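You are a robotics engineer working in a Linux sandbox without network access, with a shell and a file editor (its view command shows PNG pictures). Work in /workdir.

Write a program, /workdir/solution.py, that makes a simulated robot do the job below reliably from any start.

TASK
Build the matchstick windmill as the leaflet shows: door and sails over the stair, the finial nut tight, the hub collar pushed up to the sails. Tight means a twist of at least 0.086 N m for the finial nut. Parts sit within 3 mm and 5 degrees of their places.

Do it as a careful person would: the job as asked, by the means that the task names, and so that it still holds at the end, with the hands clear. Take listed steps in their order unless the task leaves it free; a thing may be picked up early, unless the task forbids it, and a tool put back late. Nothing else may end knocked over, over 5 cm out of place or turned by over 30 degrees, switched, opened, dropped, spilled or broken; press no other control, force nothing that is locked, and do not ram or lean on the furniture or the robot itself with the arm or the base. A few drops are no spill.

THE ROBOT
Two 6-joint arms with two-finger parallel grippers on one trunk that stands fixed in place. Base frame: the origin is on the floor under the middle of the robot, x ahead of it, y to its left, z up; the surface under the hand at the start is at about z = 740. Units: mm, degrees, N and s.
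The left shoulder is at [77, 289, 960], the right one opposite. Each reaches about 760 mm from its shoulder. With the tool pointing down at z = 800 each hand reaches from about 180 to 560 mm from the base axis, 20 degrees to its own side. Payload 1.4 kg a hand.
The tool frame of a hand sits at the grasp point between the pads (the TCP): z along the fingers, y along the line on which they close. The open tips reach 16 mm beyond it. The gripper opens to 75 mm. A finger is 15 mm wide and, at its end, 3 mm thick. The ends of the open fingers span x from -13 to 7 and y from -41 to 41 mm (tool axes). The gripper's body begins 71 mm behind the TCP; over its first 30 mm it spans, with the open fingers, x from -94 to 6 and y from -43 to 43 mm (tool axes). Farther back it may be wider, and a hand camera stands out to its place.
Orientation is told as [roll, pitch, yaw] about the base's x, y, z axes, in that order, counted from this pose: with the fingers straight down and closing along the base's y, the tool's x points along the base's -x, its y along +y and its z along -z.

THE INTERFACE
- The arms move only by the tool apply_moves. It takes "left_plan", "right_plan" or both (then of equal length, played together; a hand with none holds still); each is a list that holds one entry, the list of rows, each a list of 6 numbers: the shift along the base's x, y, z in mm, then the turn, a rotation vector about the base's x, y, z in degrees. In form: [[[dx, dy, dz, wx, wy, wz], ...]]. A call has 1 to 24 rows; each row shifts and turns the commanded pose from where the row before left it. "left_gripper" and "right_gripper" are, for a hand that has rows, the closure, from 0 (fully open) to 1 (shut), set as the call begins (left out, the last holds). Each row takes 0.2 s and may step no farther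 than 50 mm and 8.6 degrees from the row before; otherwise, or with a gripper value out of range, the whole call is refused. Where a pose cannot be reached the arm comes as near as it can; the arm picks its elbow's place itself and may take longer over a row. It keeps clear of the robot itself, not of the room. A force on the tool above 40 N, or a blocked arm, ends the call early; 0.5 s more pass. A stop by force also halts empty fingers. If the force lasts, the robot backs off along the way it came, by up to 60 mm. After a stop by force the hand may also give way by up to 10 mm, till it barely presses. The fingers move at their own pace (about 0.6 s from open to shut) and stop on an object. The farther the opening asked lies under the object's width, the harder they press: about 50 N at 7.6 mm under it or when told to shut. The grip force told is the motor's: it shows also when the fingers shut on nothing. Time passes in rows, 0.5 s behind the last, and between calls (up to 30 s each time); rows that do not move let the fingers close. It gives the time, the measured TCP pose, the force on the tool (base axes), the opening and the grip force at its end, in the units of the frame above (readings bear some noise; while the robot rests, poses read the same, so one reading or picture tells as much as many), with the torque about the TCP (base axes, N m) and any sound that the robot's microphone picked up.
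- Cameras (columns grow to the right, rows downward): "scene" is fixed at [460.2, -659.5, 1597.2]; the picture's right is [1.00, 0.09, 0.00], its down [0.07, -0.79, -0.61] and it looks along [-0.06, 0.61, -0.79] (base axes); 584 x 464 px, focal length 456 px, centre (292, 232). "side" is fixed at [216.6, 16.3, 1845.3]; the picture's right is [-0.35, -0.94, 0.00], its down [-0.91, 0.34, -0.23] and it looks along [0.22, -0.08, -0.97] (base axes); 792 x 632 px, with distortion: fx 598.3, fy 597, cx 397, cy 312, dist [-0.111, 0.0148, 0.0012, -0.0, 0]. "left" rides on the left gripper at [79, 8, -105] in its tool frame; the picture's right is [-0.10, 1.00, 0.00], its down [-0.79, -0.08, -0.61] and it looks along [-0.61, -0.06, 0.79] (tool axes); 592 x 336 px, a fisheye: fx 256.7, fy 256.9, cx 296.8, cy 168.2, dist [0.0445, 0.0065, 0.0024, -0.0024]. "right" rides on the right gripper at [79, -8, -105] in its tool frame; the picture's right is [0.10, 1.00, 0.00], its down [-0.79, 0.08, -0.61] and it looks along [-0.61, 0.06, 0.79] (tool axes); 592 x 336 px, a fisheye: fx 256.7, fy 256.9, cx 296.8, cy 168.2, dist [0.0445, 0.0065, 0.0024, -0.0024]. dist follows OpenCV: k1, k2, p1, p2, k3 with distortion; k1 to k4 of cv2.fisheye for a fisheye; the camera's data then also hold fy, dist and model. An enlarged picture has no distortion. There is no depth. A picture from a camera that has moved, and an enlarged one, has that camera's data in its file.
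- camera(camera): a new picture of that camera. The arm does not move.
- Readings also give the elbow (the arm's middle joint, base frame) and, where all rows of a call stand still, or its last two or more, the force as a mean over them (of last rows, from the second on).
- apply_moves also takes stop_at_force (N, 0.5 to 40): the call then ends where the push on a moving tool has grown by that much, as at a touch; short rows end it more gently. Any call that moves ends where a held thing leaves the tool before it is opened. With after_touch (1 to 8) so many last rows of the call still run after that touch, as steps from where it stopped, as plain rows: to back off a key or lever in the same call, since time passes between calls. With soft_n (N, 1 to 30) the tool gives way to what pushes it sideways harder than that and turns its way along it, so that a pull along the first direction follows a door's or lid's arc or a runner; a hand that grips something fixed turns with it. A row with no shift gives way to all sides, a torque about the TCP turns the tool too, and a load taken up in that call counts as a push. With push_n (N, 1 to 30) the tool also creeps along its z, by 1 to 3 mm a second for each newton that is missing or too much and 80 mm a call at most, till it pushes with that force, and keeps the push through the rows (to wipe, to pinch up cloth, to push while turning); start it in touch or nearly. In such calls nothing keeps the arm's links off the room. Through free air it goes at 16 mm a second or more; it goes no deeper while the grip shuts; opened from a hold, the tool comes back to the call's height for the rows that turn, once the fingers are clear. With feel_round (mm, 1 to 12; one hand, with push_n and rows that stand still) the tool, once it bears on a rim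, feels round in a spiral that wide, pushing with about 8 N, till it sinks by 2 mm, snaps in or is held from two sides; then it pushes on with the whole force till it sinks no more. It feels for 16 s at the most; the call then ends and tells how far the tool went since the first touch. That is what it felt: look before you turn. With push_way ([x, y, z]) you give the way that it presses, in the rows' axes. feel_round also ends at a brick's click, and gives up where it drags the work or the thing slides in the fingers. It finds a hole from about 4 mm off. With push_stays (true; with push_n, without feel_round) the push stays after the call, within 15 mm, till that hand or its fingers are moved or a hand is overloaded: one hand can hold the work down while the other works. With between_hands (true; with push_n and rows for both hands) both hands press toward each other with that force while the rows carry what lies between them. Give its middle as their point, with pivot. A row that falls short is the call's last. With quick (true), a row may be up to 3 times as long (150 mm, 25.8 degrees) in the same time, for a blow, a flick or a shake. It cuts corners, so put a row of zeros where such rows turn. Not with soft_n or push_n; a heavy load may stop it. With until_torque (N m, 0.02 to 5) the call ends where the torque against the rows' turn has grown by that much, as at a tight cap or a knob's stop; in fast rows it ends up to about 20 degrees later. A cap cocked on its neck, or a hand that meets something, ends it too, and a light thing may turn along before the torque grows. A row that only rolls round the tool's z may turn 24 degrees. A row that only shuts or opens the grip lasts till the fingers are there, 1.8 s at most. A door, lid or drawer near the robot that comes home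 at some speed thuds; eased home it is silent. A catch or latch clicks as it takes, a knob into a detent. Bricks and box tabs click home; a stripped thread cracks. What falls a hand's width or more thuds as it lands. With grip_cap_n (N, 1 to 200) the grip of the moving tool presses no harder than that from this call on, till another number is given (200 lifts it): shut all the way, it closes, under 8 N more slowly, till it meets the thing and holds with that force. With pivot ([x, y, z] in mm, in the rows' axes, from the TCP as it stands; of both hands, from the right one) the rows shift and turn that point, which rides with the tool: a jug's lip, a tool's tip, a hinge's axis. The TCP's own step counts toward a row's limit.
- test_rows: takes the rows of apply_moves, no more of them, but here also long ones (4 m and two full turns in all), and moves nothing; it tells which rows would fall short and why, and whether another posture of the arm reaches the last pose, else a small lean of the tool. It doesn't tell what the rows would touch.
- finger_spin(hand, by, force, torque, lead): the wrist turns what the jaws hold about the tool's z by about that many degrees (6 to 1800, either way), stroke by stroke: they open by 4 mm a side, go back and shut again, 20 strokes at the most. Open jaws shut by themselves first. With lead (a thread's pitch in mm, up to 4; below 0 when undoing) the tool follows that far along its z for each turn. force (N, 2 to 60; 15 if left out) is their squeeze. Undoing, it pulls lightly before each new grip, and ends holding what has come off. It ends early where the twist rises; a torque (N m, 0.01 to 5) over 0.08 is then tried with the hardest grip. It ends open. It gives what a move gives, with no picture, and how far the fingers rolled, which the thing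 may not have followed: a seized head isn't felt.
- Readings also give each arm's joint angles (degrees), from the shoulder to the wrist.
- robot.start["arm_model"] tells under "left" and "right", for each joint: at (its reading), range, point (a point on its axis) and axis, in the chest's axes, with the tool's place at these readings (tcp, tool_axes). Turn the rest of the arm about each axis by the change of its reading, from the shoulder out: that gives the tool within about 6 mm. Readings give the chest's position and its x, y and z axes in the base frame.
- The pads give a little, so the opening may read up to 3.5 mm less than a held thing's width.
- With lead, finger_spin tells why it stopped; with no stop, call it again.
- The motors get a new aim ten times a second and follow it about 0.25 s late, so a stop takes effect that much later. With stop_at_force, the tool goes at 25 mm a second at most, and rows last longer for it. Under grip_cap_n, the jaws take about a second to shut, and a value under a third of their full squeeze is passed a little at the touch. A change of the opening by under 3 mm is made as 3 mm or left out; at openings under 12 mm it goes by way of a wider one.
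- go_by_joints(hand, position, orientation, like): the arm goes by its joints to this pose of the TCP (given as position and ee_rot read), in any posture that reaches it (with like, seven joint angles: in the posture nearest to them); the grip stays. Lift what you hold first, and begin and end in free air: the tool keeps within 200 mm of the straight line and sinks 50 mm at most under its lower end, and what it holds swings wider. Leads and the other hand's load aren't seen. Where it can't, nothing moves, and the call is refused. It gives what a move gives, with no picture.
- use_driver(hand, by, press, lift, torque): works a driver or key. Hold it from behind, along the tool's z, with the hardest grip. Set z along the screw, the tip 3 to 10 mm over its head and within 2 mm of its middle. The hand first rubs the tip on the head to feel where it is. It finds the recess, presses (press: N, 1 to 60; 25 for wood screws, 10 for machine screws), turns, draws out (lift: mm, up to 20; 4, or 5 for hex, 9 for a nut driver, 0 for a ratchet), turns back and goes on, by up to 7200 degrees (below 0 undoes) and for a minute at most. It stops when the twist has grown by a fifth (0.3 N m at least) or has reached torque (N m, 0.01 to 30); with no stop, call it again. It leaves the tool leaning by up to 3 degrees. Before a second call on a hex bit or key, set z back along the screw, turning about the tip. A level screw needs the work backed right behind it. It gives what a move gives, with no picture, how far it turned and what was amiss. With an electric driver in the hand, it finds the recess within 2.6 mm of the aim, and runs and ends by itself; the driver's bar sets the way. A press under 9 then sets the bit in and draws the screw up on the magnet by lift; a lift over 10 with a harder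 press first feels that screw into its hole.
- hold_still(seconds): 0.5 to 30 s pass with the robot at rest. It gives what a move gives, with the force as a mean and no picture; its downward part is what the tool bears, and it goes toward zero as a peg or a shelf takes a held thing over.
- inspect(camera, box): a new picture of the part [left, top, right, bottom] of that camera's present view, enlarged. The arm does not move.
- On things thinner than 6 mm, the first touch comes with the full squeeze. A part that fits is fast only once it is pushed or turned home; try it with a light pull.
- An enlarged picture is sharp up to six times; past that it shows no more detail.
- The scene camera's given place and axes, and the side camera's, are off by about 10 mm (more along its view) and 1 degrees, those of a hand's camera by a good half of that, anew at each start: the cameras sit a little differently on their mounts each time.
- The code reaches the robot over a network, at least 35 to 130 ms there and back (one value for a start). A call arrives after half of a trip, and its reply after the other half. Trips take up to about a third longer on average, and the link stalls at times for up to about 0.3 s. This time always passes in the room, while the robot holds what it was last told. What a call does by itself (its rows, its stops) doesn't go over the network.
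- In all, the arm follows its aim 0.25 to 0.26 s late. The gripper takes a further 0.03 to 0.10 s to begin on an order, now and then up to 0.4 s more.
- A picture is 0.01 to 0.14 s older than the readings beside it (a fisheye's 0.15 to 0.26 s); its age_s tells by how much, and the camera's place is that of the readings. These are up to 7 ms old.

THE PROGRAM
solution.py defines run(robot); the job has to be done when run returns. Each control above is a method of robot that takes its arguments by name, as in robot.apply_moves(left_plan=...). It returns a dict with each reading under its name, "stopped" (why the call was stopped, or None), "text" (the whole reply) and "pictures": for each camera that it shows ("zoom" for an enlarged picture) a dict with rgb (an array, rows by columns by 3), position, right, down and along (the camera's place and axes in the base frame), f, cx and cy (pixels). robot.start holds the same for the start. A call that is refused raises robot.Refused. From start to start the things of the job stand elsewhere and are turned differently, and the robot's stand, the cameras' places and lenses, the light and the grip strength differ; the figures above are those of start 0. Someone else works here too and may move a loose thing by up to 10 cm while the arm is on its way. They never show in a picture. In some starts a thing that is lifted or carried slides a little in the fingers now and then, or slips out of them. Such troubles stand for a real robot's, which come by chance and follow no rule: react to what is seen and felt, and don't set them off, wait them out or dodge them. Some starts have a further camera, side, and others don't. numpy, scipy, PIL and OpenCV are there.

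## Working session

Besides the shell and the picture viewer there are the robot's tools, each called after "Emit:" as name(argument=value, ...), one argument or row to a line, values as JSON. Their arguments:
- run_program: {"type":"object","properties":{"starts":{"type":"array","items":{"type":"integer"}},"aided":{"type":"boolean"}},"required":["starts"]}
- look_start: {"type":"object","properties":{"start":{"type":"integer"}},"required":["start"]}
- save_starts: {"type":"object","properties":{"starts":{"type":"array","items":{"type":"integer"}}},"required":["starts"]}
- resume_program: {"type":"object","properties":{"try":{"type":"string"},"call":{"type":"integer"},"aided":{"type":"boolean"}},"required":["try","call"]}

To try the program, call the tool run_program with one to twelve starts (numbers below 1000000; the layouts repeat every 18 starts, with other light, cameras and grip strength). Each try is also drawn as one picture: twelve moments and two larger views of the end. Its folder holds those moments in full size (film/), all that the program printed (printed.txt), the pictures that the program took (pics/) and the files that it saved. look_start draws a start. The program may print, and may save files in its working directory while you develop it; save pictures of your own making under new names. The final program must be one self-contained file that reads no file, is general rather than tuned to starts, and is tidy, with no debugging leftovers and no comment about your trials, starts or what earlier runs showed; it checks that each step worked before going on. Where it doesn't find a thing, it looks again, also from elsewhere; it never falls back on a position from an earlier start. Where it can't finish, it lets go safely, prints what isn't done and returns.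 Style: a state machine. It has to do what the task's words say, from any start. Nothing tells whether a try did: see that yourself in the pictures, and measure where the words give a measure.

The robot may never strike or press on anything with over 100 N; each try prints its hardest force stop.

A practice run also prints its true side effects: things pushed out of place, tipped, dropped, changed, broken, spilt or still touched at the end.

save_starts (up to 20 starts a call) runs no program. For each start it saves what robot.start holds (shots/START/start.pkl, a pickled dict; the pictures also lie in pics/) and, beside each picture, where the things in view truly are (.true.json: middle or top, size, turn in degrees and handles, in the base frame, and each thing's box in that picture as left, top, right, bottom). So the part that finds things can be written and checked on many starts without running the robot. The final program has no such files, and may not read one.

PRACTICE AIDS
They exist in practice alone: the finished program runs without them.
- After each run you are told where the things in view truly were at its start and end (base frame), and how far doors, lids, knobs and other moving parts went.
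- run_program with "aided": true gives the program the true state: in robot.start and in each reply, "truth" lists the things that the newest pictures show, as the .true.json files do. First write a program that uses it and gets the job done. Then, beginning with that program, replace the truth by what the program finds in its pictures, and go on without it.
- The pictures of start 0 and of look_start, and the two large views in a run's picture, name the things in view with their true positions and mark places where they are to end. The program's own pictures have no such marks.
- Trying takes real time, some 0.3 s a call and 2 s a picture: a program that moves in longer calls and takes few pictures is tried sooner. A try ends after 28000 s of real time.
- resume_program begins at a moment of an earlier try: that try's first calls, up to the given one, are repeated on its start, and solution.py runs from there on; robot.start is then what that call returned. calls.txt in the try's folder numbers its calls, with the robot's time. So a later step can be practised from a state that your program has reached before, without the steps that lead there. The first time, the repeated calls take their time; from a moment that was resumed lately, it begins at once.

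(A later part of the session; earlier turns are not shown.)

```bash
cd /workdir && ls -la src dev && wc -l src/*.py dev/*.py
```

```text
dev:
total 160
drwxr-xr-x 3 agent agent  4096 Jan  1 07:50 .
drwxr-xr-x 9 agent agent  4096 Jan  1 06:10 ..
drwxr-xr-x 2 agent agent  4096 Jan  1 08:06 __pycache__
-rw-r--r-- 1 agent agent  1807 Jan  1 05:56 basic.py
-rw-r--r-- 1 agent agent   773 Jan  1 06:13 cams3.py
-rw-r--r-- 1 agent agent  4332 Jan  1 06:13 dims.py
-rw-r--r-- 1 agent agent  1949 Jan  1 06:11 errfit.py
-rw-r--r-- 1 agent agent 12133 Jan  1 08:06 exp.py
-rw-r--r-- 1 agent agent   881 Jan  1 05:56 fitk.py
-rw-r--r-- 1 agent agent  3391 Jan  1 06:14 gen.py
-rw-r--r-- 1 agent agent  2681 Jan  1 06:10 grid0.py
-rw-r--r-- 1 agent agent  3233 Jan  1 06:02 grid1.py
-rw-r--r-- 1 agent agent  2986 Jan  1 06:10 grid2.py
-rw-r--r-- 1 agent agent  2845 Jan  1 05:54 kin.py
-rw-r--r-- 1 agent agent  1320 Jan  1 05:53 kin0.py
-rw-r--r-- 1 agent agent   266 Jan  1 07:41 m.py
-rw-r--r-- 1 agent agent   631 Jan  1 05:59 mont.py
-rw-r--r-- 1 agent agent   266 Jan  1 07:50 plans.sh
-rw-r--r-- 1 agent agent  1056 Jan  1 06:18 plot.py
-rw-r--r-- 1 agent agent   389 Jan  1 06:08 t1.py
-rw-r--r-- 1 agent agent   977 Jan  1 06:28 t10.py
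-rw-r--r-- 1 agent agent   928 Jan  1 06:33 t11.py
-rw-r--r-- 1 agent agent  1621 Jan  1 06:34 t12.py
-rw-r--r-- 1 agent agent   916 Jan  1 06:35 t13.py
-rw-r--r-- 1 agent agent   821 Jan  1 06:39 t14.py
-rw-r--r-- 1 agent agent   396 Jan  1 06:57 t15.py
-rw-r--r-- 1 agent agent   685 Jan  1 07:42 t16.py
-rw-r--r-- 1 agent agent  1395 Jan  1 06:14 t2.py
-rw-r--r-- 1 agent agent   591 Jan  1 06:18 t3.py
-rw-r--r-- 1 agent agent  1389 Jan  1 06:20 t4.py
-rw-r--r-- 1 agent agent  2595 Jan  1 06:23 t5.py
-rw-r--r-- 1 agent agent  1809 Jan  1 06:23 t5b.py
-rw-r--r-- 1 agent agent  1055 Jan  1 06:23 t6.py
-rw-r--r-- 1 agent agent  1186 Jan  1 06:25 t7.py
-rw-r--r-- 1 agent agent  1578 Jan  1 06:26 t8.py
-rw-r--r-- 1 agent agent  1480 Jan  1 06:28 t9.py
-rw-r--r-- 1 agent agent  1461 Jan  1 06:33 truth.py

src:
total 116
drwxr-xr-x 3 agent agent  4096 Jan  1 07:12 .
drwxr-xr-x 9 agent agent  4096 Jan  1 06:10 ..
drwxr-xr-x 2 agent agent  4096 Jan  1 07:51 __pycache__
-rw-r--r-- 1 agent agent  3122 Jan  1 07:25 a_geometry.py
-rw-r--r-- 1 agent agent  7904 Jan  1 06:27 b_arm.py
-rw-r--r-- 1 agent agent  4521 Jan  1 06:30 c_shapes.py
-rw-r--r-- 1 agent agent  4619 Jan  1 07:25 d_kit.py
-rw-r--r-- 1 agent agent 18706 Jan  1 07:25 e_vision.py
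-rw-r--r-- 1 agent agent  4049 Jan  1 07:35 f_space.py
-rw-r--r-- 1 agent agent  8953 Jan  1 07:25 g_hand.py
-rw-r--r-- 1 agent agent 13003 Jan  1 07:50 h_scene.py
-rw-r--r-- 1 agent agent  9273 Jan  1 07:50 i_parts.py
-rw-r--r-- 1 agent agent  8835 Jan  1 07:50 j_plan.py
   101 src/a_geometry.py
   169 src/b_arm.py
    98 src/c_shapes.py
   115 src/d_kit.py
   346 src/e_vision.py
    79 src/f_space.py
   179 src/g_hand.py
   242 src/h_scene.py
   159 src/i_parts.py
   168 src/j_plan.py
    35 dev/basic.py
    15 dev/cams3.py
    61 dev/dims.py
    32 dev/errfit.py
   174 dev/exp.py
    19 dev/fitk.py
    50 dev/gen.py
    51 dev/grid0.py
    55 dev/grid1.py
    47 dev/grid2.py
    61 dev/kin.py
    28 dev/kin0.py
     5 dev/m.py
     9 dev/mont.py
    13 dev/plot.py
     7 dev/t1.py
    14 dev/t10.py
    17 dev/t11.py
    24 dev/t12.py
    13 dev/t13.py
    13 dev/t14.py
     6 dev/t15.py
     9 dev/t16.py
    13 dev/t2.py
     8 dev/t3.py
    24 dev/t4.py
    36 dev/t5.py
    28 dev/t5b.py
    13 dev/t6.py
    19 dev/t7.py
    22 dev/t8.py
    21 dev/t9.py
    28 dev/truth.py
  2626 total
```

```bash
cd /workdir && cat src/a_geometry.py src/b_arm.py src/c_shapes.py
```

```text
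import copy
import itertools

import cv2
import numpy as np
from scipy.linalg import block_diag
from scipy.spatial import ConvexHull
from scipy.spatial.transform import Rotation

# ----------------------------------------------------------------------------
# Rigid motions (mm and radians; a pose is a 4 x 4 matrix, or a stack of them)
# ----------------------------------------------------------------------------

X, Y, Z = np.eye(3)
DEG = np.pi / 180
DOWN = np.diag([-1.0, 1.0, -1.0])


def unit(v):
    return v / (np.linalg.norm(v, axis=-1, keepdims=True) + 1e-12)


def norm(v):
    return np.linalg.norm(v, axis=-1)


def turn(axis, angle):
    """Rotation by angle (a number or an array) about a unit axis."""
    cross = np.array([[0, -axis[2], axis[1]], [axis[2], 0, -axis[0]], [-axis[1], axis[0], 0]])
    angle = np.asarray(angle, float)[..., None, None]
    return np.eye(3) + np.sin(angle) * cross + (1 - np.cos(angle)) * (cross @ cross)


def expm(vector):
    return turn(unit(vector), norm(vector))


def rotvec(rot):
    return Rotation.from_matrix(rot).as_rotvec()


def pose(rot=np.eye(3), at=(0, 0, 0)):
    rot, at = np.asarray(rot, float), np.asarray(at, float)
    out = np.zeros(np.broadcast_shapes(rot.shape[:-2], at.shape[:-1]) + (4, 4))
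    out[..., :3, :3], out[..., :3, 3], out[..., 3, 3] = rot, at, 1
    return out


def shift(*at):
    return pose(at=at if len(at) == 3 else at[0])


def inv(p):
    rot = np.swapaxes(p[..., :3, :3], -1, -2)
    return pose(rot, -(rot @ p[..., :3, 3:])[..., 0])


def apply(p, points):
    return np.asarray(points, float) @ np.swapaxes(p[..., :3, :3], -1, -2) + (
        p[:3, 3] if p.ndim == 2 else p[..., None, :3, 3])


def about(centre, rot):
    """The motion that turns by rot about the point centre."""
    return pose(rot, centre - rot @ centre)


def gap(a, b):
    """Shift and rotation vector that lead from pose a to pose b."""
    return np.r_[b[:3, 3] - a[:3, 3], rotvec(b[:3, :3] @ a[:3, :3].T)]


def moved(p, step):
    """Pose p shifted by step[:3] and turned about its own origin by step[3:]."""
    return pose(expm(step[3:]) @ p[:3, :3], p[:3, 3] + step[:3])


def spread(mm, degrees):
    """Covariance of a pose whose place and turn are known so well, along and about x, y and z."""
    return np.diag(np.r_[np.ones(3) * mm, np.ones(3) * DEG * np.asarray(degrees)] ** 2)


def carried(doubt, lever):
    """A pose's covariance as it shows at a point that lies by lever from its origin."""
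    slopes = np.eye(6)
    slopes[:3, 3:] = np.cross(np.eye(3), lever).T
    return slopes @ doubt @ slopes.T


def aligning(a, b):
    """The least rotation that takes direction a to direction b."""
    a, b = unit(np.asarray(a, float)), unit(np.asarray(b, float))
    axis = np.cross(a, b)
    if norm(axis) < 1e-9:
        axis = np.cross(a, X if abs(a[0]) < 0.9 else Y)
    return turn(unit(axis), np.arccos(np.clip(a @ b, -1, 1)))


def tool_axes(heading, lean, roll=0.0):
    """Tool axes: fingers down, rolled, leant forward and turned to a heading."""
    return turn(Z, heading) @ turn(Y, -np.asarray(lean)) @ DOWN @ turn(Z, roll)
from a_geometry import *

# ----------------------------------------------------------------------------
# The arms: kinematics, and how their true places differ from the readings
# ----------------------------------------------------------------------------

SIDES = {"left": 1, "right": -1}
LOWEST = np.radians([-148, -88, 14, -88, 2, -118])
HIGHEST = np.radians([173, 118, 175, 88, 178, 118])
UPPER_ARM, FOREARM, CRANK = 264.0, np.hypot(245, 60), np.arctan2(60, 245)
WRIST, REACH, OFFSET = 74.0, 166.3, 44.0


def shoulder(side):
    return np.array([60.0, 300.0 * side, 960.0])


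def links(side, q):
    """Poses of the six links, each on its joint's axis, and of the tool."""
    steps = [pose(turn(Z, -side * q[..., 0]), shoulder(side)),
             pose(turn(Y, q[..., 1]), (20, 0, 0)),
             pose(turn(Y, q[..., 2] - np.pi / 2), (0, 0, UPPER_ARM)),
             pose(turn(Y, q[..., 3]), (245, 0, 60)),
             pose(turn(Z, side * (q[..., 4] - np.pi / 2)), (WRIST, 0, 0)),
             pose(turn(X, -side * q[..., 5])),
             pose(turn(Y, np.pi / 2), (REACH, 0, -OFFSET))]
    return list(itertools.accumulate(steps, np.matmul))


def forward(side, q):
    return links(side, q)[-1]


def inverse(side, tool):
    """Joint angles for tool poses, elbow up; out of reach, the elbow comes out past its limit."""
    rot, along = tool[..., :3, :3], tool[..., :3, 2]
    wrist = tool[..., :3, 3] - REACH * along - OFFSET * rot[..., 0] - shoulder(side)
    heading = np.arctan2(wrist[..., 1], wrist[..., 0])
    local = (turn(Z, -heading) @ along[..., None])[..., 0]
    pitch = (np.arctan2(-local[..., 2], local[..., 0]) + np.pi / 2) % (2 * np.pi) - np.pi / 2
    swing = np.arcsin(np.clip(local[..., 1], -1, 1))
    out = norm(wrist[..., :2]) - WRIST * np.cos(pitch) - 20
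    up = wrist[..., 2] + WRIST * np.sin(pitch)
    cosine = (out ** 2 + up ** 2 - UPPER_ARM ** 2 - FOREARM ** 2) / (2 * UPPER_ARM * FOREARM)
    bend = np.arccos(np.clip(cosine, -1, 1)) - np.maximum(cosine - 1, 0)
    lift = np.arctan2(out, up) - np.arctan2(FOREARM * np.sin(bend),
                                            UPPER_ARM + FOREARM * np.cos(bend))
    rest = np.swapaxes(turn(Z, heading) @ turn(Y, pitch) @ turn(Z, swing), -1, -2) @ rot
    return np.stack([-side * heading, lift, bend + CRANK, pitch - lift - bend - CRANK + np.pi / 2,
                     side * swing + np.pi / 2,
                     -side * np.arctan2(rest[..., 2, 1], rest[..., 1, 1])], -1)


def slack(q):
    """How far the joints are from their limits, in degrees; the stretched elbow counts less."""
    room = np.minimum(q - LOWEST, HIGHEST - q) / DEG
    return np.minimum(room.min(-1), (q[..., 2] - LOWEST[2]) / DEG - 15)


def joint_axes(side, frames):
    """Directions of the six joint axes and points on them."""
    own = np.array([-side * Z, Y, Y, Y, side * Z, -side * X])
    frames = np.stack(frames[:6], -3)
    return (frames[..., :3, :3] @ own[..., None])[..., 0], frames[..., :3, 3]


def jacobian(side, q, point):
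    """Shift of a point on the tool and turn of the tool for a turn of each joint."""
    axes, origins = joint_axes(side, links(side, q))
    return np.vstack([np.cross(axes, point - origins).T, axes.T])


def weight_torques(side, q):
    """Rough torques of the arm's own weight on its joints, in N m."""
    frames = links(side, q)
    axes, origins = joint_axes(side, frames)
    torques = np.zeros(q.shape)
    for link, mass, centre in ((1, 1.2, (0, 0, 132)), (2, 1.0, (122, 0, 55)), (3, 0.45, (60, 0, 20)),
                               (4, 0.35, (20, 0, 0)), (6, 0.7, (-35, 0, -95))):
        levers = apply(frames[link], [centre]) - origins
        share = (np.cross(levers, -0.00981 * mass * Z) * axes).sum(-1)
        torques += share * (np.arange(6) <= link)
    return torques


def small_motion(x):
    """The pose of shift x[:3] and rotation vector x[3:]; x may be a stack."""
    rot = Rotation.from_rotvec(x[..., 3:].reshape(-1, 3)).as_matrix()
    return pose(rot.reshape(x.shape[:-1] + (3, 3)), x[..., :3])


def gaps(a, b):
    """As gap, for stacks of poses."""
    rot = b[..., :3, :3] @ np.swapaxes(a[..., :3, :3], -1, -2)
    turns = rotvec(rot.reshape(-1, 3, 3)).reshape(rot.shape[:-1])
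    return np.concatenate([b[..., :3, 3] - a[..., :3, 3], turns], -1)


class ArmModel:
    """Where the tool truly is for given readings, learnt from the pictures of its camera.

    The unknowns are the stand's offset, the joints' offsets, their give under load, their
    backlash and the tool's offset. play tells, from -1 to 1, to which side each backlash is taken up.
    """

    BACKLASH = np.radians([0.12, 0.1, 0.08, 0.4, 0.28, 0.3])
    USUAL = np.r_[np.zeros(12), np.radians([0.0, 0.03, 0.0, 0.7, 2.0, 1.0]), BACKLASH, np.zeros(6)]
    SPREAD = np.r_[30, 30, 8, np.radians([1.2, 1.2, 3, 1, 1, 1.5, 2.5, 2.5, 2.5]),
                   np.radians([0.01, 0.1, 0.2, 1.0, 1.5, 1.5]), BACKLASH / 2, 2, 2, 2, [0.8 * DEG] * 3]
    SCATTER = spread(0.5, 0.13)

    def __init__(self, side):
        self.side, self.x = side, self.USUAL.copy()
        self.doubt = np.diag(self.SPREAD ** 2)
        self.sightings = []
        self.latest = np.zeros(6), np.zeros(6)

    def ends(self, x):
        base = shift(shoulder(self.side))
        return base @ small_motion(x[..., :6]) @ inv(base), small_motion(x[..., 24:])

    def bend(self, q, play, x):
        return x[..., 6:12] + x[..., 12:18] * weight_torques(self.side, q) - x[..., 18:24] * play

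    def smooth(self, q, play, x):
        stand, offset = self.ends(x)
        return stand @ forward(self.side, q + self.bend(q, play, x)) @ offset

    def nearby(self, q):
        """What the smooth model missed in the latest picture, fading with the distance from it."""
        seen_at, missed = self.latest
        return small_motion(missed * np.exp(-(norm(q - seen_at)[..., None] / (30 * DEG)) ** 2))

    def true(self, q, play=0.0):
        return self.smooth(q, play, self.x) @ self.nearby(q)

    def joints(self, tool, play=0.0, rounds=2):
        """The joint readings at which the tool truly has the given poses."""
        stand, offset = self.ends(self.x)
        q = inverse(self.side, inv(stand) @ tool @ inv(offset)) - self.x[6:12]
        for _ in range(rounds):
            bent = inverse(self.side, inv(stand) @ tool @ inv(offset @ self.nearby(q)))
            q = bent - self.bend(q, play, self.x)
        return q

    def slopes(self, q, play):
        steps = np.diag(self.SPREAD) * 1e-3
        changed = self.smooth(q[:, None], play[:, None], self.x + steps)
        return np.swapaxes(gaps(self.smooth(q, play, self.x)[:, None], changed), 1, 2) / steps.sum(0)

    def uncertainty(self, q, play):
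        slopes = self.slopes(q[None], play[None])[0]
        return slopes @ self.doubt @ slopes.T + self.SCATTER

    def learn(self, q, play, tool, doubt):
        """Takes in that the tool was seen at a pose, with the given covariance."""
        self.sightings.append((q, play, tool, np.linalg.inv(doubt + self.SCATTER)))
        qs, plays, tools, weights = (np.array(a) for a in zip(*self.sightings[-80:]))
        for step in range(3):
            slopes, misses = self.slopes(qs, plays), gaps(self.smooth(qs, plays, self.x), tools)
            trust = 1 / (1 + np.einsum("ni,nij,nj->n", misses, weights, misses) / 30)
            trust[-1] = trust[-1] if step else 1
            weighted = np.swapaxes(slopes, 1, 2) @ (weights * trust[:, None, None])
            self.doubt = np.linalg.inv((weighted @ slopes).sum(0) + np.diag(self.SPREAD ** -2))
            pull = (weighted @ misses[..., None]).sum(0)[:, 0]
            self.x += self.doubt @ (pull - (self.x - self.USUAL) / self.SPREAD ** 2)
        modelled = self.smooth(q, play, self.x)
        better = moved(modelled, self.SCATTER @ weights[-1] @ gap(modelled, tool))
        self.latest = q, gap(np.eye(4), inv(modelled) @ better)
from b_arm import *

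# ----------------------------------------------------------------------------
# Shapes: unions of convex solids, each of one material
# ----------------------------------------------------------------------------

(WOOD, BROWN, RED, GREEN, BLUE, BRASS, STEEL, WHITE, DARK, BEECH, RIM, MAT, TABLE, BLACK,
 OTHER) = range(15)


class Shape:
    """A union of convex solids, with points along their edges and a ray caster."""

    def __init__(self, solids, spacing=2.0):
        self.solids = solids
        planes, self.first, self.faces, ends, sides = [], [], [], [], []
        start = 0
        for corners, _ in solids:
            hull = ConvexHull(corners)
            own = np.unique(hull.equations.round(6) + 0.0, axis=0)
            on = np.abs(corners @ own[:, :3].T + own[:, 3]) < 1e-3
            for i, j in itertools.combinations(range(len(own)), 2):
                shared = np.flatnonzero(on[:, i] & on[:, j])
                if len(shared) == 2:
                    ends.append(start + shared)
                    sides.append((len(planes) + i, len(planes) + j))
            self.first.append(len(planes))
            planes.extend(own)
            start += len(corners)
        self.corners = np.vstack([corners for corners, _ in solids])
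        self.normals, self.offsets = np.array(planes)[:, :3], np.array(planes)[:, 3]
        self.materials = np.array([material for _, material in solids])
        self.owner = np.repeat(np.arange(len(solids)), np.diff(self.first + [len(planes)]))
        self.low, self.high = self.corners.min(0), self.corners.max(0)
        self.centre = (self.low + self.high) / 2
        self.radius = norm(self.corners - self.centre).max()

        ends, sides = np.array(ends), np.array(sides)
        span = self.corners[ends[:, 1]] - self.corners[ends[:, 0]]
        count = np.where(norm(span) < 0.8, 0, np.clip(np.round(norm(span) / spacing), 1, 150))
        edge = np.repeat(np.arange(len(ends)), count.astype(int))
        self.share = np.concatenate([(np.arange(n) + 0.5) / n for n in count if n])[:, None]
        self.ends, self.sides = ends[edge], sides[edge]
        self.edge_points = self.corners[self.ends[:, 0]] + self.share * span[edge]
        self.edge_steps = span[edge] / count[edge, None]

    def distance(self, points):
        """How far points lie outside the shape, at least; negative inside."""
        return np.maximum.reduceat(points @ self.normals.T + self.offsets, self.first, axis=1).min(1)

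    def cast(self, origin, rays):
        """Distance to the first hit of each unit ray (inf for none) and the plane that is hit."""
        depth, plane = np.full(len(rays), np.inf), np.zeros(len(rays), int)
        to_centre = self.centre - origin
        near = np.flatnonzero(norm(np.cross(rays, to_centre)) < self.radius)
        if len(near):
            slope = (rays[near] @ self.normals.T).astype(np.float32)
            slope[slope == 0] = 1e-9
            reach = -(self.normals @ origin + self.offsets).astype(np.float32) / slope
            entering = np.where(slope < 0, reach, -np.inf)
            enter = np.maximum.reduceat(entering, self.first, axis=1)
            leave = np.minimum.reduceat(np.where(slope > 0, reach, np.inf), self.first, axis=1)
            enter[(enter > leave) | (enter < 0)] = np.inf
            depth[near] = enter.min(1)
            first_hit = self.owner == enter.argmin(1)[:, None]
            plane[near] = np.where(first_hit, entering, -np.inf).argmax(1)
        return depth, plane


class Body:
    """A shape at a pose."""

    def __init__(self, shape, at):
        self.shape, self.pose = shape, at

    @property
    def centre(self):
        return apply(self.pose, self.shape.centre)


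def box(xs, ys, zs, material):
    """A box; a single number stands for a width about zero."""
    spans = [(-s / 2, s / 2) if np.isscalar(s) else s for s in (xs, ys, zs)]
    return np.array(list(itertools.product(*spans)), float), material


def stack(sides, levels, material, at=(0, 0)):
    """A convex solid through regular polygons, given as (height, width across flats)."""
    angles = (np.arange(sides) + 0.5) * 2 * np.pi / sides
    ring = np.c_[np.cos(angles), np.sin(angles)] / np.cos(np.pi / sides) / 2
    return np.vstack([np.c_[ring * width + at, np.full(sides, z)] for z, width in levels]), material


def placed(p, solids):
    return [(apply(p, corners), material) for corners, material in solids]


LAID = pose(turn(Y, 90 * DEG))      # takes a solid's z axis to x
```

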